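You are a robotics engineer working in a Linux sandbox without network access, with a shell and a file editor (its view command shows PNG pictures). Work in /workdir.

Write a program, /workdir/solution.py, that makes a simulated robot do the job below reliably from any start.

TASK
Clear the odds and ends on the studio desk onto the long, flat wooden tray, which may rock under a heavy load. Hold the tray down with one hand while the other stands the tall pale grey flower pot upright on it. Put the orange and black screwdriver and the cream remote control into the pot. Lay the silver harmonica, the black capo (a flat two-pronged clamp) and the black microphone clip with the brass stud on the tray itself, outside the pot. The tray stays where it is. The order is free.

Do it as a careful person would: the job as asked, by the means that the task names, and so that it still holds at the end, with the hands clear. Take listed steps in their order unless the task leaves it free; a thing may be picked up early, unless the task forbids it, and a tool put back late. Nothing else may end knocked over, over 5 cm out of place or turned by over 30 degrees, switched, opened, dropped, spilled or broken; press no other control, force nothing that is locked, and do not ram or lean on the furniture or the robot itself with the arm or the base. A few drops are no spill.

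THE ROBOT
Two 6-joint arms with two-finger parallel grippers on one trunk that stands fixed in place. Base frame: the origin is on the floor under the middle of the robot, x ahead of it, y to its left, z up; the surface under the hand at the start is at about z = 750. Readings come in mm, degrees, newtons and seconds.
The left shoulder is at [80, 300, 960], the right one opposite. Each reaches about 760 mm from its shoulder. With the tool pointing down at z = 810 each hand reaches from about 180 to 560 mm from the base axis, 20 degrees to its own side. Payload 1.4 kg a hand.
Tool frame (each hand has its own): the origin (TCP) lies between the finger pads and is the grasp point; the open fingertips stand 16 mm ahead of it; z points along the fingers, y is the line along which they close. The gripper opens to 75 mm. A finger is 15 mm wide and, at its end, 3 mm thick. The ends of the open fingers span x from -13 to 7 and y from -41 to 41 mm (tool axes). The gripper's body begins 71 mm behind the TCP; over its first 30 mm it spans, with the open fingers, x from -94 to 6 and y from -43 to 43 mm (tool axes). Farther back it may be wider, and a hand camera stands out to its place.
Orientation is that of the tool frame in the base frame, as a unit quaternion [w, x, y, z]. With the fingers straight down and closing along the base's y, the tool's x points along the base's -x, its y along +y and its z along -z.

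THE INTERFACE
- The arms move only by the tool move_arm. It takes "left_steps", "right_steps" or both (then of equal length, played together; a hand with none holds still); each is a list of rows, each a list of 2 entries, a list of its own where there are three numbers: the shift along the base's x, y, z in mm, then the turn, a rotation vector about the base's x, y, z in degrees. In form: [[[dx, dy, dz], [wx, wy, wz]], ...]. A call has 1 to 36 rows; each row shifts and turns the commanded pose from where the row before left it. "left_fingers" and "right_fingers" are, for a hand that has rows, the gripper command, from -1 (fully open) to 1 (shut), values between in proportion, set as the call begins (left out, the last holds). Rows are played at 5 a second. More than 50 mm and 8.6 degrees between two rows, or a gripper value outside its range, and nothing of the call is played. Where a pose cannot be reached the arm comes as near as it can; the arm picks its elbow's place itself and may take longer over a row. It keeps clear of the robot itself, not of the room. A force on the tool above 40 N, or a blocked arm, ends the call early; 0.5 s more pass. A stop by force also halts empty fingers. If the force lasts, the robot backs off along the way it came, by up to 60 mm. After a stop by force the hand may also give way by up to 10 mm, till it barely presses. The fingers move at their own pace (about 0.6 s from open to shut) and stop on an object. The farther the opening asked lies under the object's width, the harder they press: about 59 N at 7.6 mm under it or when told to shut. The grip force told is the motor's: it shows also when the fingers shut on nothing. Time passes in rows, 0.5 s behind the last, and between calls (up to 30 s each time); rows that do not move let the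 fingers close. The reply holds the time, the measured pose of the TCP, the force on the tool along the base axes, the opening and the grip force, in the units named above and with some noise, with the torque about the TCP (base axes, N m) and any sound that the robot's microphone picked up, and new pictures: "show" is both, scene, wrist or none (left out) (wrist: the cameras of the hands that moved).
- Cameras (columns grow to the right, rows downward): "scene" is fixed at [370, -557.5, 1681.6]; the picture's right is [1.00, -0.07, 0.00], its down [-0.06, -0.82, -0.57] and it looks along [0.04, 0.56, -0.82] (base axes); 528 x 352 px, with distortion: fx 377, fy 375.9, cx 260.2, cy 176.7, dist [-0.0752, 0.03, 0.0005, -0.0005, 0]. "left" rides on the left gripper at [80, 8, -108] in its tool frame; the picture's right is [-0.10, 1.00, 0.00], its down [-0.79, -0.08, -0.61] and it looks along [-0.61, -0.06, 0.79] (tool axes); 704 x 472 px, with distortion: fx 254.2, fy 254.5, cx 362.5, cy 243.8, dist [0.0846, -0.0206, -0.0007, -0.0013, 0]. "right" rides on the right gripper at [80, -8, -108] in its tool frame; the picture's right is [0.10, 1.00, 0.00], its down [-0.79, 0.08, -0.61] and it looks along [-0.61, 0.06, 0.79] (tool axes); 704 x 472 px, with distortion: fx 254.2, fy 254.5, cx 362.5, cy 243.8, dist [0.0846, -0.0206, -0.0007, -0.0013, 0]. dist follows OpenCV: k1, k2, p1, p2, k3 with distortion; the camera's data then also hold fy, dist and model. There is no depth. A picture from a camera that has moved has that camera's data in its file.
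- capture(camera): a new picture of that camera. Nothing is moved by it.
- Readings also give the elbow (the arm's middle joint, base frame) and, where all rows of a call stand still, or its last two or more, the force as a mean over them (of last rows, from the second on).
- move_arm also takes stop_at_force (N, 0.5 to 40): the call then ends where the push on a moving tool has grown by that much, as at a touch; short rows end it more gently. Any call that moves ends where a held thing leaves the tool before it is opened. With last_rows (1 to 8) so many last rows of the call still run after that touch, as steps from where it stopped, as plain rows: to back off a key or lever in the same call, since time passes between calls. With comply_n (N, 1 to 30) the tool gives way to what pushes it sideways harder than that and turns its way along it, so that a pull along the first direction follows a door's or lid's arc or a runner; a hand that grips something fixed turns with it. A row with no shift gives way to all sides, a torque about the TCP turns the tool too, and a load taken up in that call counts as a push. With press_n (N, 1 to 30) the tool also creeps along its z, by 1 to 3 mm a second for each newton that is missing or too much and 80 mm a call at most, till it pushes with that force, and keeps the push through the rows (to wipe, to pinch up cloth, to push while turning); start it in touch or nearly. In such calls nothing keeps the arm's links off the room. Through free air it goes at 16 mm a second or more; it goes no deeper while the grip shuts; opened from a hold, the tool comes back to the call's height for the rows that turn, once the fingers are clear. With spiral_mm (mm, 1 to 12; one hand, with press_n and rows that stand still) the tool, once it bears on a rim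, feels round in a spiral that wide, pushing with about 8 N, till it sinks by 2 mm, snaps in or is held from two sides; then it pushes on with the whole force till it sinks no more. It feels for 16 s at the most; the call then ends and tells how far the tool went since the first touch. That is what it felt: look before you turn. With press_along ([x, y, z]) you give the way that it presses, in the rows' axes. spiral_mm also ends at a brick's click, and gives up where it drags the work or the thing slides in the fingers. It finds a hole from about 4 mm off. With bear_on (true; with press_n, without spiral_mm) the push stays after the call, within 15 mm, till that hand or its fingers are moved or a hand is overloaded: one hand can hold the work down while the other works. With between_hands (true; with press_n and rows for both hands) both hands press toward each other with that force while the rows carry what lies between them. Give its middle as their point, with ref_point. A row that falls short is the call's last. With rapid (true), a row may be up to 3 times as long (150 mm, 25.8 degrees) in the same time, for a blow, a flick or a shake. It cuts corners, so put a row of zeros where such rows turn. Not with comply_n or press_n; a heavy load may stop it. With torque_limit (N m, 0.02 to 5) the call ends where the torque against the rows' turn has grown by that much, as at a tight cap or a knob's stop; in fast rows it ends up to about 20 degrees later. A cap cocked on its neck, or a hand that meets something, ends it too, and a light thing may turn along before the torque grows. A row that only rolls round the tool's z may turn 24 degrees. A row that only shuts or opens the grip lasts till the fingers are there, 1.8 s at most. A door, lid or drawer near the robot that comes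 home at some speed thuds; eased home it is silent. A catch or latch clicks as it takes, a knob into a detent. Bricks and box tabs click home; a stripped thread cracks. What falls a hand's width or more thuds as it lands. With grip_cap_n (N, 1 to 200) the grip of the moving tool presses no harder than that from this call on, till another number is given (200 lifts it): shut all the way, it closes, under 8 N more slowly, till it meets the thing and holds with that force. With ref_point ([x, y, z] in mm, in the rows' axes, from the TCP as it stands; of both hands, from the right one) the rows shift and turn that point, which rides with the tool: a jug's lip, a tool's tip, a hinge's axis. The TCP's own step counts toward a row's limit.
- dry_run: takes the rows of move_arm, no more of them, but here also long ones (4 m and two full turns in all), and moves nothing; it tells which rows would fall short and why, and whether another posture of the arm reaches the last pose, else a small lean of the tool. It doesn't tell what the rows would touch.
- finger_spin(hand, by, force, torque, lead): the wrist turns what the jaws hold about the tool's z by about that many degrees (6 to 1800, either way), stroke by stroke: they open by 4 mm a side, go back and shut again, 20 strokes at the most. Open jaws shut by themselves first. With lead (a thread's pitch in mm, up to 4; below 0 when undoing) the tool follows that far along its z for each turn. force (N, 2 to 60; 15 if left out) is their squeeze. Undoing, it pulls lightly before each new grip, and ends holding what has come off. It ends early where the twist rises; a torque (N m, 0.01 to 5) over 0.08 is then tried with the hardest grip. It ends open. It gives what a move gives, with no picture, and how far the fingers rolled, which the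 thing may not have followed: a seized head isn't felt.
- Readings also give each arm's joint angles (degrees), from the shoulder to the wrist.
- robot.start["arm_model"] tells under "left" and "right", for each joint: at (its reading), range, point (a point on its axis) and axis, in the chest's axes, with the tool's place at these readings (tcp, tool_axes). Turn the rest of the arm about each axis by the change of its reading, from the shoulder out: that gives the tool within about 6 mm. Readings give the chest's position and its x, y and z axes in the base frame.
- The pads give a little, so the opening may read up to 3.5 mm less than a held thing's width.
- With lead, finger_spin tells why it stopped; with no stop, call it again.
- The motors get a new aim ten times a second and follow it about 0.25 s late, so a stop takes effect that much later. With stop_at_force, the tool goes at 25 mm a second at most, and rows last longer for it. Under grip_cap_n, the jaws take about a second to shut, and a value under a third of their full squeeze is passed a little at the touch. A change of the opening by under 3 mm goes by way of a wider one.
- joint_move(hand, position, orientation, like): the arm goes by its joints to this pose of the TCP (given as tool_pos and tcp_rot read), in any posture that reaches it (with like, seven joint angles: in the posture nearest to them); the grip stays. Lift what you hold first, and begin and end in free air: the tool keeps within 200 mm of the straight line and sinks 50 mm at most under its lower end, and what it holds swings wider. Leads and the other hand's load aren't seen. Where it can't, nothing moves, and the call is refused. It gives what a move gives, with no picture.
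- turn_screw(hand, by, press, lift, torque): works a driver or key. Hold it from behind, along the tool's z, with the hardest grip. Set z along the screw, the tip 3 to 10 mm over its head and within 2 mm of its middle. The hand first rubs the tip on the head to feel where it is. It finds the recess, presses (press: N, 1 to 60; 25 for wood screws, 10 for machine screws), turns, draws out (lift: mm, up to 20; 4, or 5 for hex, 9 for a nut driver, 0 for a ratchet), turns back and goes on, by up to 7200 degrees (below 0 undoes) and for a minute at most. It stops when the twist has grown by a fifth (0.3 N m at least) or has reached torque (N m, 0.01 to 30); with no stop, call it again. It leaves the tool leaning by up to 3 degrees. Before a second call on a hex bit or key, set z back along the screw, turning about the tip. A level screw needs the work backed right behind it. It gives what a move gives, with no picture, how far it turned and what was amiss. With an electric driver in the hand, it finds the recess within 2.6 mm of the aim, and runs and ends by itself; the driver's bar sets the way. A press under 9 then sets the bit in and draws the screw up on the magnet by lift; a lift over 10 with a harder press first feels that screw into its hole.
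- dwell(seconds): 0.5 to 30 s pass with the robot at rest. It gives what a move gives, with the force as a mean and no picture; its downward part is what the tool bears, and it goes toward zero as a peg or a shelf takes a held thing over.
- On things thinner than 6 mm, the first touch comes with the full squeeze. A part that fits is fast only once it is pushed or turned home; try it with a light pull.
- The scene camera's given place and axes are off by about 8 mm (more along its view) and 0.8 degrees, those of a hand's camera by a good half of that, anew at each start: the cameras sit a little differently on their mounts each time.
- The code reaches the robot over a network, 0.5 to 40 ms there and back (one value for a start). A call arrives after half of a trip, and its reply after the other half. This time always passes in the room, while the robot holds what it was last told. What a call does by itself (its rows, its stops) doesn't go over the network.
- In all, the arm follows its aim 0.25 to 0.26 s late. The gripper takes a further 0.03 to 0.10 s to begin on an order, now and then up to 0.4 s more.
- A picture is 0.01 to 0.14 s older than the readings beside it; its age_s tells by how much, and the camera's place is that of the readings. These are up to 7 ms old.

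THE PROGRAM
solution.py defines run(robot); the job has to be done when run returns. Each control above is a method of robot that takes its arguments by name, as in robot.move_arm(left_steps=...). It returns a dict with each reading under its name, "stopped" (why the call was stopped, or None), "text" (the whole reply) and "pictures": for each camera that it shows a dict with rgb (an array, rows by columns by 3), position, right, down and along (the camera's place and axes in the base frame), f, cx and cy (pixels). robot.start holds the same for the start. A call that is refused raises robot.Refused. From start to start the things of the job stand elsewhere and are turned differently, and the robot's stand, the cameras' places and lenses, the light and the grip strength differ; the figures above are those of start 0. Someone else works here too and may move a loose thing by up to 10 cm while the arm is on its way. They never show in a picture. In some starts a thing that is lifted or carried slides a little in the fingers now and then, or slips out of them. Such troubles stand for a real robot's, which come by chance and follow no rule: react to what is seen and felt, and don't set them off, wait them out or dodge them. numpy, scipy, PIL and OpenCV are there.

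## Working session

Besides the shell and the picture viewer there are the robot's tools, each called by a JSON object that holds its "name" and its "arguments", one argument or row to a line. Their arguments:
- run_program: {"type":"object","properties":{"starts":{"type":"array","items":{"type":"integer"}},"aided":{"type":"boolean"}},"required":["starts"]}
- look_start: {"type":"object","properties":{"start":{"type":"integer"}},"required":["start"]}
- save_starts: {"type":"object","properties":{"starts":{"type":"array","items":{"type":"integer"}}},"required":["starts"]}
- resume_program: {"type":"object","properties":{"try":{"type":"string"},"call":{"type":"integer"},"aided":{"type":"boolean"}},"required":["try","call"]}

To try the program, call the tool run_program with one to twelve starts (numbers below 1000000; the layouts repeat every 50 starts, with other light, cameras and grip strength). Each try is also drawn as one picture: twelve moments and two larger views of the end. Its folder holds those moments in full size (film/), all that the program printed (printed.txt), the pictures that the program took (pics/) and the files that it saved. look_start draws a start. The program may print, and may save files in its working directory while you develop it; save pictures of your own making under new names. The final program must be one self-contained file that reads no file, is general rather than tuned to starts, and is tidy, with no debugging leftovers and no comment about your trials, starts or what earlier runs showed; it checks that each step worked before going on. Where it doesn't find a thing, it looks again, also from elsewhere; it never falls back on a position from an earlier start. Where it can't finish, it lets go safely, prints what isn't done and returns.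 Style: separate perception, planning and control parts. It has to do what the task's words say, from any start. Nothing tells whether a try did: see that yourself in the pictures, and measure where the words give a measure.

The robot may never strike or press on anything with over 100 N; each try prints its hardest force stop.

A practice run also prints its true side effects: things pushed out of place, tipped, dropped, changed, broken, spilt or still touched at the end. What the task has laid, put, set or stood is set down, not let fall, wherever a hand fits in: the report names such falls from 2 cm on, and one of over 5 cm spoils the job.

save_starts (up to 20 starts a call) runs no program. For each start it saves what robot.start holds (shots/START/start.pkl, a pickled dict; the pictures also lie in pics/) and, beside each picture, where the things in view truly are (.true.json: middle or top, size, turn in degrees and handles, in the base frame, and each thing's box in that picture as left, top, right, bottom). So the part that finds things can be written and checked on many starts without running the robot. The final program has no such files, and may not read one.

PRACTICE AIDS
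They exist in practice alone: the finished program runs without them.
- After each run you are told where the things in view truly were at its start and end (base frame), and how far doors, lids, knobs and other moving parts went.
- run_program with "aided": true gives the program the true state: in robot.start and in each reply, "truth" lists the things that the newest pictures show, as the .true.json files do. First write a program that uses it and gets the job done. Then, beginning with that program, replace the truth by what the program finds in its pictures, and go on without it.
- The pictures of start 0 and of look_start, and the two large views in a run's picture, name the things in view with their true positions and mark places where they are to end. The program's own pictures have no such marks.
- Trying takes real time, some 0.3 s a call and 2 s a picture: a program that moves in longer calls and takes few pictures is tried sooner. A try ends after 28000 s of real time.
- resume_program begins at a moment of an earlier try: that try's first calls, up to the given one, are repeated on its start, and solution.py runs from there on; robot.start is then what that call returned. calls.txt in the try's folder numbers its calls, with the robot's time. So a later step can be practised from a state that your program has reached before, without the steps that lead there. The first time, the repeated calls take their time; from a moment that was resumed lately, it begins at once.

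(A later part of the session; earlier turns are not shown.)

```bash
cd /workdir && cat src/d*.py
```

```text
# =============================================================================
# Planning
# =============================================================================

HOVER = 55.0        # how far short of a grasp the hand stops to look
LIFT = 47.0         # how high over the desk a thing is carried where nothing is in its way
TIP_MARGIN = 3.0    # how far the fingertips keep from what they are not to touch
BLOCKED = -10.0     # the slack of a pose that cannot be taken
POT_LANE = 14.0     # how far from the tray's middle line the pot stands, to miss the raised strip
POT_SWING = 12.0    # how far the hanging pot's foot is nearer to the robot than reckoned
POT_GAP = 8.0       # how far the pot must keep from the things on the tray
HOLD_OPENING = 16.0
FINGERTIP = np.array([[7, 0, 15], [5.5, 0, 16.3], [-6.5, 0, 15], [-13, 0, 7]])
FINGERTIP_THICKNESS = 3.2
COARSE_HAND = (np.array([(0, 0, -5), (-30, 0, -50), (-44, 0, -90), (-44, 0, -150), (70, 0, -110)]),
               [45, 65, 75, 55, 35])
RESTS = {hand: tool_pose((280, 290 * SIDE[hand], 960)) for hand in HANDS}
# The boom microphone hangs over the desk's right end, above the hand cameras' sight (frame of the front edge).
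BOOM, BOOM_RADIUS = np.linspace((66, -435, 338), (102, -615, 338), 7), 35.0
# The gear is this high at its edge and at most; the screens at the back rise beyond that.
GEAR_EDGE, GEAR_TOP, LEAD_TOP, SCREENS_FROM = 22.0, 42.0, 3.0, 295.0


def polyline(corners, spacing):
    return np.vstack([np.linspace(a, b, int(np.linalg.norm(np.subtract(b, a)) / spacing) + 2)[:-1]
                      for a, b in zip(corners, corners[1:])] + [corners[-1:]])


def both_fingers(points, opening):
    points = points + [0, opening / 2, 0]
    return np.vstack([points, points * [1, -1, 1]])


def fingertips(opening):
    return both_fingers(np.vstack([FINGERTIP, FINGERTIP + [0, FINGERTIP_THICKNESS, 0]]), opening)


def finger_edges(opening):
    pad = [(9, 0, -66), (7, 0, -12), *FINGERTIP, (-40, 0, -24), (-75, 0, -66)]
    back = [(8, 23, -54), (7, 7, -12), *(FINGERTIP + [0, FINGERTIP_THICKNESS, 0]), (-40, 5, -24),
            (-80, 23, -58), (-80, 23, -72), (8, 23, -72)]
    return both_fingers(np.vstack([polyline(pad, 8), polyline(back, 8)]), opening)


def hand_balls(hand, opening, load=()):
    """Middles (tool frame) and radii of balls that cover the hand and its load, with a margin."""
    body = [polyline([(6, 43, z), (-94, 43, z), (-94, -43, z), (6, -43, z), (6, 43, z)], 16) for z in (-68, -101)]
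    edges = np.vstack([finger_edges(opening)] + body)
    margins = TIP_MARGIN + 0.07 * np.maximum(np.hypot(edges[:, 0], edges[:, 2] - 16) - 16, 0)
    camera_and_motor = np.array([(80, 8 * SIDE[hand], -108, 26), (55, 0, -122, 18), (25, 0, -135, 18),
                                 (-44, 0, -120, 50), (-44, 0, -160, 50)])
    load = np.reshape(load, (-1, 3))
    return (np.vstack([edges, camera_and_motor[:, :3], load]),
            np.r_[margins, camera_and_motor[:, 3], 8 + 0.05 * np.linalg.norm(load, axis=1)])


def arm_balls(arm, angles, hand_model):
    """The balls of a hand and its arm in the base frame, for many postures."""
    p, R, joints, _ = arm.chain.forward(angles)
    links = np.concatenate([np.linspace(joints[:, 1], joints[:, 2], 4, axis=1)[:, 1:],
                            np.linspace(joints[:, 2], joints[:, 3], 8, axis=1)[:, 1:], joints[:, 4:5]], 1)
    points, radii = hand_model
    return (np.concatenate([p[:, None] + points @ R.transpose(0, 2, 1), links], 1),
            np.r_[radii, np.full(links.shape[1], 56.0)])


def distance_to(shape, pose, points):
    """A lower bound of the distance from points to a thing."""
    local = pose.local(points)
    radius, z = np.hypot(local[..., 0], local[..., 1]), local[..., 2]
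    if shape is POT:
        wall = abs(radius - np.interp(z, POT_LEVELS, POT_RADII) + POT_WALL / 2) - POT_WALL / 2
        return np.where(z > POT_HEIGHT, np.hypot(np.maximum(wall, 0), z - POT_HEIGHT), wall)
    distance = np.maximum(radius - shape.radius, z - shape.height)
    near = distance < 60
    distance[near] = np.min([(local[near] @ faces[:, :3].T + faces[:, 3]).max(1) for faces in shape.faces], 0)
    return distance


class Room:
    """The free space for one arm, with the things at given poses and the other arm in a given posture."""

    def __init__(self, scene, poses, hand, other_angles):
        self.scene, self.poses, self.hand, self.arm = scene, poses, hand, scene.calibration.arms[hand]
        points, self.other_radii = arm_balls(scene.calibration.arms[OTHER[hand]], other_angles, COARSE_HAND)
        self.other_points = points[0]
        self.gear, self.leads = scene.gear_distances()

    def slack(self, points, radii):
        """How far each set of balls keeps from everything; below zero if it cuts into something."""
        scene, height = self.scene, points[..., 2] - DESK_Z
        gear, on_tray = scene.grid.lookup(self.gear, points), scene.tray.local(points)
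        top = np.minimum(GEAR_EDGE + 0.7 * np.maximum(-gear, 0), GEAR_TOP)
        off_tray = (abs(on_tray[..., :2]) - BED_HIGH).max(-1)
        depth = scene.front_edge.local(points)[..., 0]
        distances = [np.maximum(gear, height - top),
                     np.maximum(scene.grid.lookup(self.leads, points), height - LEAD_TOP),
                     np.maximum(gear, 0.65 * (height - GEAR_TOP - 1.15 * (depth - SCREENS_FROM))),
                     np.maximum(np.maximum(off_tray, on_tray[..., 1] - BED_LOW[1]), height - TRAY_STRIP),
                     np.maximum(abs(off_tray + 2) - 2, height - TRAY_BED)]
        distances += [distance_to(shape, pose, points) for shape, pose in self.poses.items()]
        centres = np.vstack([scene.front_edge.apply(BOOM), self.other_points])
        for centre, radius in zip(centres, np.r_[np.full(len(BOOM), BOOM_RADIUS), self.other_radii + 10]):
            if (abs(points[..., 1] - centre[1]) < radius + 70).any():
                distances.append(np.sqrt(((points - centre) ** 2).sum(-1)) - radius)
        self.dbg = (np.array(distances) - radii, points)  #DBG
        sunk = height - TRAY_BED * (off_tray < -4) < radii - TIP_MARGIN - 0.5
        return (np.min(distances, 0) - radii).clip(max=np.where(sunk, BLOCKED, np.inf)).min(-1)

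    def slack_in(self, angles, opening, load=()):
        model = hand_balls(self.hand, opening, load)
        return np.concatenate([self.slack(*arm_balls(self.arm, angles[i:i + 400], model))
                               for i in range(0, len(angles), 400)])

    def judge(self, strokes, opening, leeway=0):
        """A cost for each row of poses that the empty hand passes; infinite if one is out of reach or blocked.

        The leeway is taken off the margins.
        """
        costs = np.zeros(len(strokes))
        for poses in zip(*strokes):
            alive = np.flatnonzero(costs < np.inf)
            if not len(alive):
                break
            angles, reached = self.arm.postures([poses[i] for i in alive])
            slack = np.full(len(alive), BLOCKED)
            if reached.any():
                slack[reached] = self.slack_in(angles[reached], opening) + leeway
            stretch = (np.maximum(45 - angles[:, 2], 0) / 11) ** 3
            tightness = np.where(slack < 0, np.inf, 3 * np.exp(-abs(slack) / 3))
            costs[alive] = np.maximum(costs[alive], stretch + tightness)
        return costs

    def roads(self, starts, ends, load):
        """Lengths and costs of the roads from some postures to others.

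        With a load, a road costs the more the worse a fall would be: from high up, and near the desk's edge,
        the gear or the other things.
        """
        (p, R, _, _), (q, S, _, _) = self.arm.chain.forward(starts), self.arm.chain.forward(ends)
        lengths = np.maximum(np.linalg.norm(p[:, None] - q, axis=2), 3 * abs(starts[:, None] - ends).max(2))
        risks, grid = 0, self.scene.grid
        if len(load):
            things = np.any([footprint(shape, pose, grid) for shape, pose in self.poses.items()], 0)
            hazard = (1 + 8 * np.exp(-self.scene.front_edge.local(grid.points(DESK_Z))[..., 0].clip(-30) / 50)
                      + 6 * np.exp(-self.gear.clip(0) / 40)
                      + 2 * np.exp(-signed_distance(things, grid.cell).clip(0) / 30))
            for share in np.linspace(0.1, 0.9, 5):
                points = share * (p + R @ load.mean(0))[:, None] + (1 - share) * (q + S @ load.mean(0))
                risks += grid.lookup(hazard, points) * np.minimum((points[..., 2] - DESK_Z) / 120, 1) ** 2 / 5
        return lengths, 20 + lengths * (1 + risks)

    def stopover(self, start, goal, opening, load):
        """The best pose to carry a load to, low over the desk, before it is raised toward a high goal; or None."""
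        ends, _ = self.arm.chain.solve([start, goal], offsets=self.arm.errors[:6])
        poses = [Pose(np.r_[goal.p[:2] + (x, y), start.p[2] + 12], turn(yaw * UP) @ start.R)
                 for x, y, yaw in lattice(range(-60, 151, 35), range(-240, 241, 40), range(-180, 180, 30))]
        angles, reached = self.arm.postures(poses)
        costs = self.roads(ends, angles, load)[1].sum(0)
        free = np.flatnonzero(reached & (self.slack_in(angles, opening, load) > 10))
        return poses[free[costs[free].argmin()]] if len(free) else None

    def way(self, start, goal, opening, load=()):
        """A route on which a load stays low for as long as that is worth it, or None."""
        stop = len(load) and goal.p[2] > start.p[2] + 100 and self.stopover(start, goal, opening, load)
        if stop:
            legs = self.route(start, stop, opening, load), self.route(stop, goal, opening, load)
            if all(legs):
                return legs[0] + legs[1]
        return self.route(start, goal, opening, load)

    def vias(self, ends, loaded):
        """Poses to go by, round the direct way between two postures; more of them where a load can be kept low."""
        between = [self.arm.chain.pose(q) for q in np.linspace(*ends, 4)]
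        anchors = between + [RESTS[self.hand]]
        vias = [Pose(place.p + shift, facing.R) for place in anchors for facing in anchors
                for shift in lattice([0, -70], [0, 80 * SIDE[self.hand]], [0, 35, 90, 170])]
        if loaded and between[-1].p[2] < between[0].p[2] + 40:
            vias += [place.shifted(shift) for place in between
                     for shift in np.vstack([ring(30, 0, 8), ring(65, 0, 8), ring(20, 15, 4)])]
        return vias

    def route(self, start, goal, opening, load=()):
        """Poses along a free way between two poses, or None; from a road map whose roads are tested on demand."""
        ends, _ = self.arm.chain.solve([start, goal], offsets=self.arm.errors[:6])
        angles, reached = self.arm.postures(self.vias(ends, len(load)))
        nodes = np.vstack([ends, angles[reached]])
        slack = self.slack_in(nodes, opening, load)
        keep = np.r_[True, True, slack[2:] > 10]
        nodes, slack = nodes[keep], np.minimum(slack[keep], 10)
        lengths, costs = self.roads(nodes, nodes, load)

        def free(a, b):
            gone = np.linspace(0, lengths[a, b], int(lengths[a, b] / 10) + 3)
            wanted = np.minimum(np.minimum(slack[a] + 0.1 * gone, slack[b] + 0.1 * gone[::-1]) - 2, 6)
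            return (self.slack_in(np.linspace(nodes[a], nodes[b], len(gone)), opening, load) >= wanted).all()

        tested = set()
        for _ in range(4000):
            after = dijkstra(costs, indices=1, return_predecessors=True)[1]
            if after[0] < 0:
                break
            roads = [(0, after[0])]
            while roads[-1][1] != 1:
                roads.append((roads[-1][1], after[roads[-1][1]]))
            blocked = [road for road in roads if road not in tested and not free(*road)]
            tested.update(roads)
            for a, b in blocked:
                costs[a, b] = costs[b, a] = 0
            if not blocked:
                Room.rounds = _  #DBG
                steps = np.vstack([np.linspace(nodes[a], nodes[b], int(lengths[a, b] / 19) + 2)[1:] for a, b in roads])
                return [self.arm.chain.pose(q) for q in steps[:-1]] + [goal]
        return None


@dataclass(eq=False)
class Grasp:
    """A way for one hand to take a grip."""
    hand: str
    grip: Grip
    opening: float
    bite: float             # how far the fingertips reach past the grip's point
    on_thing: Pose          # the tool in the thing's frame
    retreat: np.ndarray     # the direction that the hand comes from, in the thing's frame
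    cost: float

    def pose(self, thing_pose, back=0.0):
        return thing_pose @ self.on_thing.shifted(back * self.retreat)

    @property
    def release_opening(self):
        return min(self.opening, self.grip.width + max(12, 36 - self.grip.width))


@dataclass(eq=False)
class Delivery:
    """The hand comes straight down from above to where it lets go."""
    release: Pose
    rise: float
    cost: float
    interim: bool = False   # the thing is only laid where it can be taken better

    @property
    def above(self):
        return self.release.shifted(self.rise * UP)

    @property
    def clear(self):
        return self.release.shifted(max(self.rise, HOVER) * UP)


def hanging_cost(shape, tool):
    """How badly a thing held by a tool at this pose would hang down into the pot.

    It goes in deepest if its far end lies ahead of the fingers and on the camera's side.
    """
    aside, _, ahead = max(tool.local(shape.points), key=np.linalg.norm)
    depth = np.hypot(aside, ahead) + 0.6 * ahead + (40 if aside > 0 else -45)
    return (max(POT_HEIGHT - depth, 0) / 25) ** 2


def grasps_on(shape, hand):
    """All ways to pinch a thing that lies free."""
    grasps = []
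    for grip in shape.grips:
        rolls, pitches = range(-grip.most_roll, grip.most_roll + 1, 5), (-55, -50, -45, *range(-40, 31, 10))
        for opening, flip, roll, pitch in lattice(grip.openings, (-90, 90), rolls, pitches):
            frame = turn(grip.across * UP) @ turn([0, grip.lean + roll, 0]) @ turn(flip * UP)
            R, retreat = frame @ turn([0, pitch, 0]) @ TOOL_DOWN, frame[:, 2]
            tips = (fingertips(opening) - [0, 0, 10]) @ R.T
            reach = -(tips @ retreat).min()
            bite = min(grip.bite[1], reach + (grip.at[2] + tips[:, 2].min()) / retreat[2])
            pose = Pose(grip.at + (reach - bite) * retreat - 10 * R[:, 2], R)
            if bite >= grip.bite[0] and distance_to(shape, Pose(), pose.apply(finger_edges(opening))).min() > 1:
                cost = (grip.cost + (grip.openings[0] - opening) / 5 + (roll / 12) ** 2 + (pitch / 35) ** 2
                        + (grip.bite[1] - bite) / 4 + (hanging_cost(shape, pose) if shape in FOR_POT else 0))
                grasps.append(Grasp(hand, grip, opening, bite, pose, retreat, cost))
                if abs(pitch) >= 30 and shape is not POT:
                    grasps.append(replace(grasps[-1], retreat=retreat + pitch / 70 * frame[:, 0], cost=cost + 0.2))
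    return grasps


def ways_into_pot(shape, grasp):
    """Tool poses (pot frame, pointing along x) that hold a thing as deep in the pot as can be, with rise and cost."""
    load = grasp.on_thing.local(shape.points)
    points, radii = hand_balls(grasp.hand, grasp.release_opening, load)
    ways = []
    far_end = max(load, key=np.linalg.norm)
    for lean, ahead in lattice(range(30, 96, 5), range(-50, 41, 10)):
        R = tool_pose((0, 0, 0), 180 * (far_end[0] < 0), lean_y=-lean).R
        end = min(load @ R.T, key=lambda point: point[2])
        gaps = np.arange(POT_HEIGHT - POT_FLOOR + 36, 0, -4)
        places = np.c_[0 * gaps + ahead, 0 * gaps, POT_FLOOR + gaps - end[2]]
        slack = np.minimum.accumulate((distance_to(POT, Pose(), places[:, None] + points @ R.T) - radii).min(1))
        off_middle = abs(ahead + end[0]) / 25
        costs = np.where(slack > 0, (gaps / 18) ** 2 + 3 * np.exp(-abs(slack) / 4) + off_middle ** 2, np.inf)
        best = costs.argmin()
        if gaps[best] < 140:
            ways.append((Pose(places[best], R), gaps[0] - gaps[best], costs[best]))
    return sorted(ways, key=lambda way: way[2])[:8]


def gap_to_pot(shape, pose, pot_place):
    return np.hypot(*(pose.apply(shape.outline) - pot_place)[:, :2].T).min() - POT_RADII[1]


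def cheapest(options, extra_costs, count):
    """The best few options, each with its extra cost added."""
    priced = [replace(option, cost=option.cost + extra)
              for option, extra in zip(options, extra_costs) if extra < np.inf]
    return sorted(priced, key=lambda option: option.cost)[:count]


class Planner:
    """Chooses grasps, places and viewpoints."""

    def __init__(self, scene):
        self.scene = scene
        self.grasps_on, self.ways_into_pot = cache(grasps_on), cache(ways_into_pot)

    def order(self):
        """The things in the order of work.  Of those that lie beyond the tray's ends, the nearest goes first."""
        def rank(shape):
            along, across, _ = abs(self.scene.tray.local(self.scene.poses.get(shape, Pose()).p))
            return along < BED_HIGH[0] - 20, along + across / 2

        return [*sorted(FOR_TRAY, key=rank), POT, *FOR_POT]

    def room(self, hand, poses, without=None, other_pose=None):
        """The free space for a hand, while the other one is at rest or at a given pose."""
        angles, _ = self.scene.calibration.arms[OTHER[hand]].postures([other_pose or RESTS[OTHER[hand]]])
        poses = {shape: pose for shape, pose in poses.items() if shape is not without}
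        if POT in poses and SCREWDRIVER in self.scene.in_pot:
            poses[POT_CROWN] = poses[POT]
        return Room(self.scene, poses, hand, angles)

    def grasps(self, shape, hand, poses, leeway):
        """The grasps that a hand can get to, with their costs."""
        room, found = self.room(hand, poses, without=shape), []
        for opening in {opening for grip in shape.grips for opening in grip.openings}:
            grasps = [grasp for grasp in self.grasps_on(shape, hand) if grasp.opening == opening]
            strokes = [[grasp.pose(poses[shape], back) for back in (0, HOVER, 12)] for grasp in grasps]
            costs = room.judge(strokes, opening, leeway)
            found += [(grasp.cost + cost, grasp) for grasp, cost in zip(grasps, costs) if cost < np.inf]
        return found

    def transfer(self, shape, poses, pot_place, surcharge=lambda grasp: 0, leeway=0):
        """Cost, grasp and delivery of the best way to take a thing where it belongs, or None."""
        best = None
        grasps = [(cost + surcharge(grasp), grasp)
                  for hand in HANDS for cost, grasp in self.grasps(shape, hand, poses, leeway)]
        for tries, (cost, grasp) in enumerate(sorted(grasps, key=lambda priced: priced[0])[:30]):
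            if best and (tries >= 4 or cost > best[0]):
                break
            for delivery in self.deliveries(shape, grasp, poses, pot_place)[:1]:
                if not best or cost + delivery.cost < best[0]:
                    best = cost + delivery.cost, grasp, delivery
        return best

    def best_transfer(self, shape, pot_place, failed_grasps):
        """Grasp and delivery for a thing, or None.  Margins are narrowed only where they leave no good way."""
        def surcharge(grasp):
            return sum(1 + (failed.hand == grasp.hand) for failed in failed_grasps if failed.grip is grasp.grip)

        least, best = np.inf, None
        for leeway, penalty in ((0, 0), (2.5, 25), (5, 100)):
            plan = least > penalty and self.transfer(shape, self.scene.poses, pot_place, surcharge, leeway)
            if plan and plan[0] + penalty < least:
                least, best = plan[0] + penalty, plan[1:]
        if not best and shape in FOR_POT:
            best = self.relaying(shape, pot_place)
            least = 500  #DBG
        planned(self, shape, best and (least, *best))  #DBG
        return best

    def relaying(self, shape, pot_place):
        """Grasp and delivery that lay a thing on the desk so that it can go into the pot from there, or None."""
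        def costs_of_grasps(poses):
            return {grasp: cost for hand in HANDS for cost, grasp in self.grasps(shape, hand, poses, 2.5)}

        here = costs_of_grasps(self.scene.poses)
        for place in self.places_on_desk(shape) if here else ():
            then = {**self.scene.poses, shape: place}
            costs = {grasp: cost + here[grasp] for grasp, cost in costs_of_grasps(then).items() if grasp in here}
            onward = costs and self.transfer(shape, then, pot_place)
            if onward and onward[0] < 40:
                grasp = min(costs, key=costs.get)
                return grasp, Delivery(grasp.pose(place), HOVER, 0, interim=True)
        return None

    def places_on_desk(self, shape):
        """For each way that a thing may be turned, its roomiest free pose on the desk nearby; the best first."""
        now, room = self.scene.poses[shape], self.room("left", self.scene.poses, without=shape)
        shifts, found = lattice(range(-120, 121, 10), range(-200, 201, 20)), []
        for yaw in range(-180, 180, 15):
            poses = [flat_pose(*now.p[:2] + shift, DESK_Z, yaw) for shift in shifts]
            points = np.array([pose.apply(shape.points + UP) for pose in poses])
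            slack = np.minimum(room.slack(points, TIP_MARGIN), self.scene.front_edge.local(points)[..., 0].min(1))
            found.append((slack.max(), poses[slack.argmax()]))
        return [pose for slack, pose in sorted(found, key=lambda place: -place[0]) if slack > 5]

    def deliveries(self, shape, grasp, poses, pot_place):
        """The best few ways to set down a thing that is held so."""
        room = self.room(grasp.hand, poses, without=shape)
        if shape in FOR_POT:
            options = [Delivery(flat_pose(*pot_place, heading) @ pose, rise, cost + (heading / 150) ** 2)
                       for pose, rise, cost in self.ways_into_pot(shape, grasp) for heading in range(-120, 121, 15)]
        elif shape is POT:
            # The pot may swivel a little between the pads; that should take it along the tray, not across it.
            releases = {yaw: grasp.pose(flat_pose(*pot_place, yaw)) for yaw in range(-60, 61, 10)}
            options = [Delivery(pose, 35, (yaw / 35) ** 2 + 2 * (pose.R[:, 1] @ self.scene.tray.R[:, 0]) ** 2)
                       for yaw, pose in releases.items()]
        else:
            options = [Delivery(grasp.pose(pose), LIFT - TRAY_BED, cost)
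                       for cost, pose in self.places_on_tray(shape, poses[shape], room.poses, pot_place)]
        for first in range(0, len(options), 150):
            batch = options[first:first + 150]
            costs = room.judge([[option.release, option.clear] for option in batch], grasp.release_opening)
            if costs.min() < np.inf:
                return cheapest(batch, costs, 5)
        return []

    def places_on_tray(self, shape, now, others, pot_place):
        """Free poses on the tray's bed with their costs, the best first: the things leave room for the pot."""
        tray = self.scene.tray
        spots = lattice(range(-190, 191, 10), range(-25, 48, 12), range(-90, 91, 15))
        middles = tray.apply(np.c_[spots[:, :2], np.full(len(spots), TRAY_BED)])
        facings = turn(np.outer(now.yaw + spots[:, 2], UP))
        points = middles[:, None] + shape.outline @ facings.transpose(0, 2, 1)
        local = tray.local(points)[..., :2]
        border = np.minimum(local - BED_LOW, BED_HIGH - local).min((1, 2))
        apart = from_pot = np.linalg.norm(points - pot_place, axis=2).min(1) - POT_RADII[1]
        for other, pose in others.items():
            sides = ConvexHull(pose.apply(other.outline)[:, :2]).equations
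            apart = np.minimum(apart, (points[..., :2] @ sides[:, :2].T + sides[:, 2]).min(1).max(1))
        costs = ((from_pot.max() - from_pot) / 30 + (spots[:, 1] + 25) / 60
                 + np.linalg.norm(middles - now.p, axis=1) / 250 + (spots[:, 2] / 100) ** 2
                 + 1.5 * np.exp(-abs(border - 10) / 6) + 3 * np.exp(-abs(apart - 10) / 6))
        # An end of the tray is kept for a thing that is still to come from there, so that it need not pass this one.
        for along in (tray.local(others[other].p)[0] for other in others.keys() & FOR_TRAY):
            if abs(along) > BED_HIGH[0] - 20:
                costs += 4 * ((np.sign(along) * local[..., 0]).max(1) > BED_HIGH[0] - 82)
        return [(costs[i], Pose(middles[i], facings[i])) for i in np.argsort(costs) if min(border[i], apart[i]) > 10]

    def pot_place(self, poses):
        """Where on the tray the pot leaves the best ways for the things that are to go into it.

        A thing that belongs on the tray may be in the way there, if it is worth laying it aside.
        """
        poses = {shape: pose for shape, pose in poses.items() if shape not in self.scene.in_pot}
        tray, least, best = self.scene.tray, np.inf, None
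        for to_the_right in (30, 10, 60, 85, 110, 135, -20, -50):
            place = tray.apply([-np.sign(tray.R[1, 0]) * to_the_right, POT_LANE, TRAY_BED]) + (POT_SWING, 0, 0)
            cost = sum(np.exp(min(POT_GAP - gap_to_pot(shape, poses[shape], place), 0) / 2)
                       * (25 if shape in FOR_TRAY else 1000) for shape in poses.keys() - {POT})
            for shape in (POT, *FOR_POT):
                if shape in poses and cost < least:
                    plan = self.transfer(shape, poses if shape is POT else {**poses, POT: Pose(place)}, place)
                    cost += plan[0] if plan else 100
            note("   pot place", to_the_right, round(cost))  #DBG
            if cost < least:
                least, best = cost, place
            if least < 14:
                break
        return best

    def tray_hold(self, hand, carrier_pose, pot_place):
        """A pose whose fingertips rest on the tray, well away from the pot's place and the hand that brings it."""
        room = self.room(hand, {**self.scene.poses, POT: Pose(pot_place)}, other_pose=carrier_pose)
        holds = []
        for x, y, yaw, lean in lattice(range(-195, 196, 15), (-64, -35, -10, 20, 55), (0, -45, 45), (0, -20)):
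            spot = self.scene.tray.apply([x, y, TRAY_BED if y > BED_LOW[1] else TRAY_STRIP])
            R = turn(yaw * UP) @ TOOL_DOWN @ turn([0, lean, 0])
            aside = SIDE[hand] * (spot - pot_place)[1]
            cost = abs(yaw) / 90 + abs(lean) / 40 + (y / 45) ** 2 + 4 * np.exp(-aside / 120)
            holds.append((cost, Pose(spot - (fingertips(HOLD_OPENING) @ R.T)[:, 2].min() * UP, R)))
        costs, poses = zip(*sorted(holds, key=lambda hold: hold[0])[:450])
        costs += room.judge([[pose.shifted(5 * UP), pose.shifted(HOVER * UP)] for pose in poses], HOLD_OPENING + 10)
        if costs.min() == np.inf:
            raise Trouble("there is no room to hold the tray down")
        return poses[costs.argmin()]

    def viewpoint(self, xy):
        """The hand and the pose for a good look down at a place, or None."""
        place, found = np.r_[xy, DESK_Z], []
        choices = lattice(range(-100, 101, 20), (-15, 0, 15), (5, -5, -15, -30),
                          (230, 280, 330, 370, 410), (-0.3, -0.45))
        angles, distances, slants = choices[:, :3], choices[:, 3], choices[:, 4]
        sights = unit(np.outer(slants, [1, 0, 0]) + UP) * distances[:, None]
        for hand in HANDS:
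            mount, room = nominal_mount(hand).p, self.room(hand, self.scene.poses)
            poses = [tool_pose(place, *facing) @ Pose(-sight - mount) for facing, sight in zip(angles, sights)]
            eyes = np.array([pose.apply(mount) for pose in poses])
            costs = room.judge([[pose, pose.shifted(-15 * UP)] for pose in poses], FULL_OPENING)
            costs += (8 * (1 - unit(eyes - place)[:, 2]) + abs(angles[:, 0]) / 100 + abs(distances - 290) / 60
                      - 4 * slants - SIDE[hand] * xy[1] / 300)
            if POT in self.scene.poses:
                lines = np.linspace(place + ring(40, 20, 8), eyes[:, None], 24)
                costs += 8 * (distance_to(POT, self.scene.poses[POT], lines).min(0) < 3).mean(1)
            found.append((costs.min(), hand, poses[costs.argmin()]))
        cost, hand, pose = min(found, key=lambda option: option[0])
        return (hand, pose) if cost < np.inf else None
```

```bash
cd /workdir && cat src/e*.py
```

```text
# =============================================================================
# Control
# =============================================================================

class Arms:
    """Moves the hands through true poses, making up for the joints' friction and for their sag under a load."""

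    FRICTION_LAG = np.array([0.2, 0.55, 0.32, 0.25, 0.2, 0.25])
    STIFFNESS = np.array([1400, 1400, 1400, 175, 175, 175])    # N mm per degree
    ROWS_PER_CALL = 34
    STILL = [[0, 0, 0], [0, 0, 0]]

    def __init__(self, robot, calibration):
        self.robot, self.calibration = robot, calibration
        self.reply = robot.start
        self.lead = {hand: np.zeros(6) for hand in HANDS}
        self.weight = {hand: 0.0 for hand in HANDS}
        self.load_centre = {hand: np.zeros(3) for hand in HANDS}

    def pose(self, hand):
        return self.calibration.arms[hand].true_pose(read_pose(self.reply, hand), read_angles(self.reply, hand))

    def opening(self, hand):
        return self.reply[hand + "_width"]

    def holding(self, hand):
        """Whether shut fingers hold something.  Fingers that are still on their way are let close first."""
        for _ in range(6):
            if self.reply[hand + "_grasp_force"] < 15:
                self.play({hand: [self.STILL] * 2})
        return self.opening(hand) > 2

    def bearing_down(self, hand):
        return bool(self.reply.get(hand + "_still pressing with"))

    def view(self, hand):
        """A picture from where the hand stands."""
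        if hand not in (self.reply.get("pictures") or ()):
            self.play({hand: [self.STILL]}, show="wrist")
        return self.calibration.view(self.reply, hand)

    def rows(self, hand, waypoints, step, weight):
        """Rows through the waypoints, on which the hand gradually takes up or gives up its load's weight."""
        arm = self.calibration.arms[hand]
        path = interpolate([read_pose(self.reply, hand)] + arm.readings_for(waypoints), step, min(6.5, step / 2))
        angles, _ = arm.chain.solve(path)
        leads = [self.lead[hand]]
        for change in np.diff(angles, axis=0):
            leads.append(np.clip(leads[-1] + 2.3 * change, -self.FRICTION_LAG, self.FRICTION_LAG))
        weights = np.linspace(self.weight[hand], self.weight[hand] if weight is None else weight, len(path))
        p, R, points, axes = arm.chain.forward(angles)
        levers = (axes * np.cross((p + R @ self.load_centre[hand])[:, None] - points, UP)).sum(2)
        aims = [arm.chain.pose(q + extra) @ arm.chain.pose(q).inverse() @ pose
                for q, extra, pose in zip(angles, leads + weights[:, None] * levers / self.STIFFNESS, path)]
        aims = interpolate(aims, 48, 8.3)
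        self.lead[hand], self.weight[hand] = leads[-1], weights[-1]
        return [[(b.p - a.p).tolist(), turn_vector(b.R @ a.R.T).tolist()] for a, b in zip(aims, aims[1:])]

    def play(self, rows, show="none", **options):
        """Plays rows for one hand or both.  A stop is a trouble, unless a touch was asked for."""
        count = max(len(own) for own in rows.values())
        for first in range(0, count, self.ROWS_PER_CALL):
            last = min(count, first + self.ROWS_PER_CALL)
            rest = [self.STILL] * 2 if last == count and show != "none" else []
            steps = {hand + "_steps": (own + [self.STILL] * count)[first:last] + rest for hand, own in rows.items()}
            self.reply = self.robot.move_arm(**steps, **options, show=show if rest else "none")
            log(self, rows, options)  #DBG
            if self.reply["stopped"] and "stop_at_force" in options:
                return
            if self.reply["stopped"]:
                raise Trouble("a move was " + self.reply["stopped"].split(";")[0])

    def move_both(self, poses, **options):
        self.play({hand: self.rows(hand, [pose], 35, None) for hand, pose in poses.items()}, **options)

    def move(self, hand, waypoints, step=35, weight=None, **options):
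        self.play({hand: self.rows(hand, waypoints, step, weight)}, **options)
        note("      err", self.pose(hand).p - waypoints[-1].p, round(self.pose(hand).gap(waypoints[-1])[1], 1))  #DBG

    def settle(self, hand, pose, within, **options):
        """Moves to a pose, and tries again if the hand is left short of it."""
        for _ in range(3):
            if self.pose(hand).gap(pose)[0] > within:
                self.move(hand, [pose], 8, **options)

    def lower(self, hand, pose):
        """Lowers the hand through a pose until it lags behind its aim: it, or its load, then rests on something."""
        self.move(hand, [pose], 1 if self.weight[hand] else 3, weight=0)
        for depth in range(0, 21, 4):
            if self.pose(hand).p[2] > pose.p[2] - depth + (3 if depth else 5):
                return
            self.play({hand: [[[0, 0, -2], [0, 0, 0]]] * 2})
        raise Trouble(f"the {hand} hand met nothing where it should have come to rest")

    def set_opening(self, hand, opening):
        if abs(self.opening(hand) - opening) > 1.5:
            self.play({hand: [self.STILL] * 5}, **{hand + "_fingers": 1 - 2 * opening / FULL_OPENING})

    def bear_down(self, hand, force):
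        self.play({hand: [self.STILL] * 3}, "wrist", press_n=force, press_along=[0, 0, -1], bear_on=True)


# Places and angles (yaw, lean about x, lean about y) from which the left hand looks the desk over.
SURVEY = [((370, 290, 975), (0, 0, 0)), ((440, 300, 985), (-50, -10, -10)), ((530, 270, 990), (0, 0, -25)),
          ((520, 130, 990), (-25, -10, -25)), ((470, 140, 990), (45, 0, -15)), ((390, 130, 985), (0, 0, -8))]
# Places to look at for a missing thing: from its last place, and from the tray's middle.
NEAR_TOUR = [(0, 0), (0, 90), (0, -90)]
DESK_TOUR = [(-20, 300), (120, 250), (120, 50), (-20, 100), (-20, -130), (130, -170), (-20, -330)]
POT_WEIGHT, HOLD_FORCE = 6.5, 6.0   # N
LAST_LOOK = 40.0                    # how far short of a grasp the last picture is taken
TOUCH_HEIGHT = 3.5                  # fingertips that rest on a surface are reckoned this high over it
LOAD_SAG = 12.0                     # how much lower a small load may hang once it has slid in the fingers
ROUNDS, TRIES = 2, 4


@dataclass
class Load:
    """A thing in a hand, and the pose that it was taken from."""
    shape: Shape
    grasp: Grasp
    origin: Pose


class Worker:
    """Does the job thing by thing, and checks each step by sight or by feel."""

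    def __init__(self, robot):
        self.mishaps = (Trouble, robot.Refused)
        self.calibration = Calibration(robot.start)
        self.arms = Arms(robot, self.calibration)
        self.scene = self.planner = self.pot_place = self.load = None
        self.finished = set()
        self.failed_grasps = []

    def laid_down(self):
        return self.finished & set(FOR_TRAY)

    # ---- getting about

    def travel(self, hand, goal, step=35, **options):
        """Takes a hand, with what it holds, round everything to a pose."""
        arms, load = self.arms, ()
        if self.load and self.load.grasp.hand == hand:
            load = self.load.grasp.on_thing.local(self.load.shape.points)
            if self.load.shape is not POT:
                load = np.vstack([load, load - LOAD_SAG * UP @ arms.pose(hand).R])
        elif arms.pose(hand).p[2] < DESK_Z + HOVER:
            arms.settle(hand, arms.pose(hand).shifted(HOVER * UP), 15)
        room = self.planner.room(hand, self.scene.poses, other_pose=arms.pose(OTHER[hand]))
        for _ in range(3):
            route = room.way(arms.pose(hand), goal, arms.opening(hand), load)
            if route:
                arms.move(hand, route, step, **options)
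                return
            note("NO ROUTE")  #DBG
            arms.move(hand, [arms.pose(hand).shifted(30 * UP)], 8)
        raise Trouble(f"there is no free way for the {hand} hand")

    def park(self, hand):
        if self.arms.pose(hand).gap(RESTS[hand])[0] > 25:
            self.travel(hand, RESTS[hand])
        self.arms.set_opening(hand, FULL_OPENING)

    def clear_hands(self):
        for hand in HANDS:
            self.park(hand)

    # ---- looking

    def glance(self):
        return [self.arms.view(hand) for hand in HANDS]

    def overview(self):
        """Views of the whole desk, from well above all that stands on it."""
        views = self.glance()
        for i, (place, angles) in enumerate(SURVEY):
            mirrored = np.multiply(SURVEY[-i], [(1, -1, 1), (-1, -1, 1)])
            self.arms.move_both({"left": tool_pose(place, *angles), "right": tool_pose(mirrored[0], *mirrored[1])},
                                show="wrist")
            views += self.glance()
        self.arms.move_both(RESTS, show="wrist")
        return views + self.glance()

    def survey(self):
        """Measures the arms, and finds the tray, the things and the gear."""
        self.scene = Scene(self.calibration, self.overview())
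        self.planner = Planner(self.scene)
        self.locate(POT)
        self.scene.follow(self.glance())
        for shape in self.scene.lost.copy():
            self.search(shape)
        self.pot_place = self.planner.pot_place({shape: pose for shape, pose in self.scene.poses.items()
                                                 if shape not in FOR_TRAY})

    def look_at(self, xy):
        """Views of a place: one, or none if no hand gets there."""
        viewpoint = self.planner.viewpoint(xy)
        if not viewpoint:
            return []
        hand, pose = viewpoint
        self.park(OTHER[hand])
        self.travel(hand, pose)
        self.arms.set_opening(hand, FULL_OPENING)
        return [self.arms.view(hand)]

    def search(self, shape):
        """Looks for a thing round its last place, then all over the desk; tells whether it was found."""
        note("search", shape.name)  #DBG
        scene = self.scene
        if shape is POT:
            self.clear_hands()
            if POT not in scene.poses or not scene.find(POT, self.glance(), around(scene.poses[POT].p)):
                scene.take_in(self.overview())
            return POT not in scene.lost
        tours = [scene.poses[shape].p[:2] + NEAR_TOUR] if shape in scene.poses else []
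        for tour in tours + [scene.tray.p[:2] + DESK_TOUR]:
            views = []
            for xy in tour:
                views += self.look_at(xy)
                if views and scene.find(shape, views, around(xy)):
                    return True
        return False

    def locate(self, shape):
        if shape in self.scene.lost and not self.search(shape):
            raise Trouble(f"the {shape.name} is nowhere to be seen")

    def still_there(self, shape, views):
        """Whether the views show a thing and its neighbours where they were; if not, the scene is put right.

        The first view is the close one.
        """
        top = Pose(shape.height * UP)
        before = self.scene.poses[shape] @ top
        moved = self.scene.follow(views)
        return self.scene.check(shape, views[:1]) and not moved and max(before.gap(self.scene.poses[shape] @ top)) < 8

    def confirm_on_tray(self, shape, views):
        """Counts a thing as finished if these views, or else a second look, show it on the tray."""
        self.finished.discard(shape)
        if not (self.scene.check(shape, views) and self.scene.on_tray(shape)
                or self.search(shape) and self.scene.on_tray(shape)):
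            raise Trouble(f"the {shape.name} is not to be seen wholly on the tray")
        self.finished.add(shape)

    def confirm_in_pot(self, shape):
        """Counts a thing as finished if a look from above shows it in the pot; tells whether it does."""
        if any(self.scene.shows_in_pot(shape, view) for view in self.look_at(self.scene.poses[POT].p[:2])):
            self.finished.add(shape)
        return shape in self.finished

    # ---- handling one thing

    def approach(self, shape):
        """Brings an open hand over a thing, following it if it has been moved; returns the plan for it."""
        for _ in range(5):
            self.locate(shape)
            plan = self.planner.best_transfer(shape, self.pot_place, self.failed_grasps)
            if not plan:
                self.scene.lost.add(shape)
                raise Trouble(f"no hand can take the {shape.name} from where it seems to be")
            grasp, delivery = plan
            self.park(OTHER[grasp.hand])
            self.arms.set_opening(grasp.hand, grasp.opening)
            self.travel(grasp.hand, grasp.pose(self.scene.poses[shape], HOVER), show="wrist")
            views = [self.arms.view(hand) for hand in (grasp.hand, OTHER[grasp.hand])]
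            self.scene.learn_from(views[0])
            if self.still_there(shape, views):
                return grasp, delivery
        raise Trouble(f"the {shape.name} does not stay in one place")

    def grip(self, shape, grasp):
        """Takes a last look, goes down and closes the fingers; the width between them must be the thing's."""
        arms, hand = self.arms, grasp.hand
        arms.move(hand, [grasp.pose(self.scene.poses[shape], LAST_LOOK)], 8, show="wrist")
        if not self.still_there(shape, [arms.view(hand)]):
            raise Trouble(f"something was moved as the hand reached for the {shape.name}")
        pose = self.scene.poses[shape]
        arms.move(hand, [grasp.pose(pose, 26)], 6)
        arms.move(hand, [grasp.pose(pose, 12)], 5)
        self.failed_grasps.append(grasp)
        # A fingertip that has landed on a neighbouring edge comes off it as the fingers draw closer.
        for opening in (grasp.opening, grasp.grip.width + 5):
            arms.set_opening(hand, opening)
            arms.move(hand, [grasp.pose(pose, -1)], 4)
            shortfall = arms.pose(hand).p[2] - grasp.pose(pose).p[2] - TOUCH_HEIGHT
            if shortfall < 3:
                break
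        if shortfall > max(grasp.bite - 2, 3):
            raise Trouble(f"the fingers did not get down beside the {shape.name}")
        arms.set_opening(hand, 0)
        width = arms.opening(hand)
        if not arms.holding(hand) or not -grasp.grip.thinner < width - grasp.grip.width < 5:
            arms.set_opening(hand, grasp.opening)
            raise Trouble(f"the fingers closed to {width:.0f} mm on the {shape.name}, not to {grasp.grip.width:.0f}")
        self.failed_grasps.pop()
        self.load = Load(shape, grasp, self.scene.poses.pop(shape))

    def check_grip(self):
        if not self.arms.holding(self.load.grasp.hand):
            raise Trouble(f"the {self.load.shape.name} slipped out of the fingers")

    def carry(self, delivery):
        """Lifts the load and brings it over its place."""
        arms, grasp, heavy = self.arms, self.load.grasp, self.load.shape is POT
        if heavy:
            arms.load_centre[grasp.hand] = grasp.on_thing.local(0.45 * POT_HEIGHT * UP)
            arms.move(grasp.hand, [arms.pose(grasp.hand)] * 5, weight=POT_WEIGHT)
        arms.move(grasp.hand, [grasp.pose(self.load.origin, LIFT)], 7)
        self.check_grip()
        peek(self)  #DBG
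        self.travel(grasp.hand, delivery.above, 10 if heavy else 35)
        arms.settle(grasp.hand, delivery.above, 8)
        self.check_grip()

    def give_up_load(self):
        load, self.load = self.load, None
        self.arms.weight[load.grasp.hand] = 0.0
        self.scene.expect(load.shape, self.arms.pose(load.grasp.hand) @ load.grasp.on_thing.inverse())

    def let_go(self, delivery):
        grasp = self.load.grasp
        self.check_grip()
        peek(self)  #DBG
        self.give_up_load()
        self.arms.set_opening(grasp.hand, grasp.release_opening)
        self.arms.move(grasp.hand, [delivery.clear], 10)

    def set_down(self, delivery):
        hand = self.load.grasp.hand
        self.arms.move(hand, [delivery.release.shifted(15 * UP)], 6)
        self.arms.lower(hand, delivery.release)
        self.let_go(delivery)

    def hold_tray(self, hand, carrier_pose):
        """Sets the fingertips on the tray and keeps pressing until that hand is moved again."""
        pose = self.planner.tray_hold(hand, carrier_pose, self.pot_place)
        self.arms.set_opening(hand, HOLD_OPENING)
        self.travel(hand, pose.shifted(HOVER * UP))
        self.arms.move(hand, [pose.shifted(12 * UP)], 8)
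        self.arms.lower(hand, pose)
        if self.arms.pose(hand).p[2] > pose.p[2] + 8:
            self.scene.lost |= self.laid_down()
            raise Trouble("something lies where the tray is to be held")
        self.arms.bear_down(hand, HOLD_FORCE)
        if self.scene.follow([self.arms.view(hand)]):
            raise Trouble("something was moved as the hand reached for the tray")

    # ---- the steps of the job

    def lay_on_tray(self, shape):
        grasp, delivery = self.approach(shape)
        self.grip(shape, grasp)
        self.carry(delivery)
        self.set_down(delivery)
        self.confirm_on_tray(shape, [self.arms.view(grasp.hand)])

    def stand_pot_on_tray(self):
        self.pot_place = self.planner.pot_place(self.scene.poses)
        for shape in self.laid_down():
            if gap_to_pot(shape, self.scene.poses[shape], self.pot_place) <= POT_GAP:
                self.finished.discard(shape)
                self.lay_on_tray(shape)
        grasp, delivery = self.approach(POT)
        helper = OTHER[grasp.hand]
        self.hold_tray(helper, delivery.release)
        self.grip(POT, grasp)
        self.carry(delivery)
        if not self.arms.bearing_down(helper):
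            self.arms.bear_down(helper, HOLD_FORCE)
        self.set_down(delivery)
        self.confirm_on_tray(POT, self.look_at(self.pot_place[:2]) + self.glance())

    def put_in_pot(self, shape):
        if shape in self.scene.in_pot and self.confirm_in_pot(shape):
            return
        self.pot_place = np.r_[self.scene.poses[POT].p[:2], DESK_Z + TRAY_BED]
        grasp, delivery = self.approach(shape)
        self.grip(shape, grasp)
        self.carry(delivery)
        if delivery.interim:
            self.set_down(delivery)
            return
        self.scene.follow([self.arms.view(OTHER[grasp.hand])])
        if np.linalg.norm(self.scene.poses[POT].p - self.pot_place) > 15:
            raise Trouble("the flower pot has been moved")
        self.arms.move(grasp.hand, [delivery.release.shifted(min(50, delivery.rise) * UP)], 12)
        self.arms.settle(grasp.hand, delivery.release, 6, stop_at_force=7)
        self.let_go(delivery)
        if not self.confirm_in_pot(shape):
            raise Trouble(f"the {shape.name} is not to be seen in the pot")

    def clear_away(self, shape):
        self.locate(POT)
        self.scene.follow(self.glance())
        if self.laid_down() & self.scene.lost:
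            self.review()
        if shape in FOR_TRAY:
            self.lay_on_tray(shape)
        elif shape is POT:
            self.stand_pot_on_tray()
        elif POT in self.finished:
            self.put_in_pot(shape)

    def review(self):
        """Looks whether all that was put on the tray is still there."""
        views = []
        for shape in (POT, *FOR_TRAY):
            if shape in self.finished:
                pose = self.scene.poses[shape]
                self.scene.prepare(views)
                views = [view for view in views if shows_well(view, shape, pose)] or self.look_at(pose.p[:2])
                self.confirm_on_tray(shape, views or self.glance())

    # ---- when something goes wrong

    def attempt(self, step, *arguments):
        """Runs a step and tells whether it went through."""
        try:
            step(*arguments)
        except self.mishaps as trouble:
            print(f"Trouble: {trouble}.")
            note("TROUBLE", trouble)  #DBG
            return False
        return True

    def unload(self):
        """Puts what a hand holds back where it came from, or notes where it has fallen."""
        grasp = self.load.grasp
        if self.arms.holding(grasp.hand):
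            back, here = Delivery(grasp.pose(self.load.origin), LIFT, 0), self.arms.pose(grasp.hand)
            self.arms.settle(grasp.hand, here.shifted(max(back.above.p[2] - here.p[2], 0) * UP), 10)
            self.travel(grasp.hand, back.above, 12)
            self.set_down(back)
        else:
            self.give_up_load()
            self.arms.move(grasp.hand, [self.arms.pose(grasp.hand).shifted(40 * UP)], 10)

    def unload_here(self):
        """Lowers what a hand holds until it touches something, and lets go."""
        arms, grasp = self.arms, self.load.grasp
        start = arms.pose(grasp.hand)
        lowest = (start @ grasp.on_thing.inverse()).apply(self.load.shape.points)[:, 2].min()
        arms.move(grasp.hand, [start.shifted((DESK_Z - lowest) * UP)], 4, stop_at_force=10)
        self.let_go(Delivery(arms.pose(grasp.hand), HOVER, 0))

    def recover(self):
        """Empties the hands and takes them away; tells whether it is safe to go on."""
        for step in (self.unload, self.unload, self.unload_here, self.unload):
            if self.load:
                self.attempt(step)
        return (not self.load and (self.attempt(self.clear_hands) or self.attempt(self.clear_hands))
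                and self.attempt(self.locate, POT))

    def clear_desk(self):
        for _ in range(ROUNDS):
            for shape, _ in itertools.product(self.planner.order(), range(TRIES)):
                if shape not in self.finished and not self.attempt(self.clear_away, shape) and not self.recover():
                    return
            if self.attempt(self.review) and self.finished == set(THINGS):
                return

    def work(self):
        if self.attempt(self.survey) or self.attempt(self.survey):
            self.clear_desk()
            self.attempt(self.clear_hands)


def run(robot):
    worker = Worker(robot)
    worker.work()
    undone = [shape.name for shape in THINGS if shape not in worker.finished]
    print("Not done: " + ", ".join(undone) + "." if undone else "Everything is on the tray.")
```

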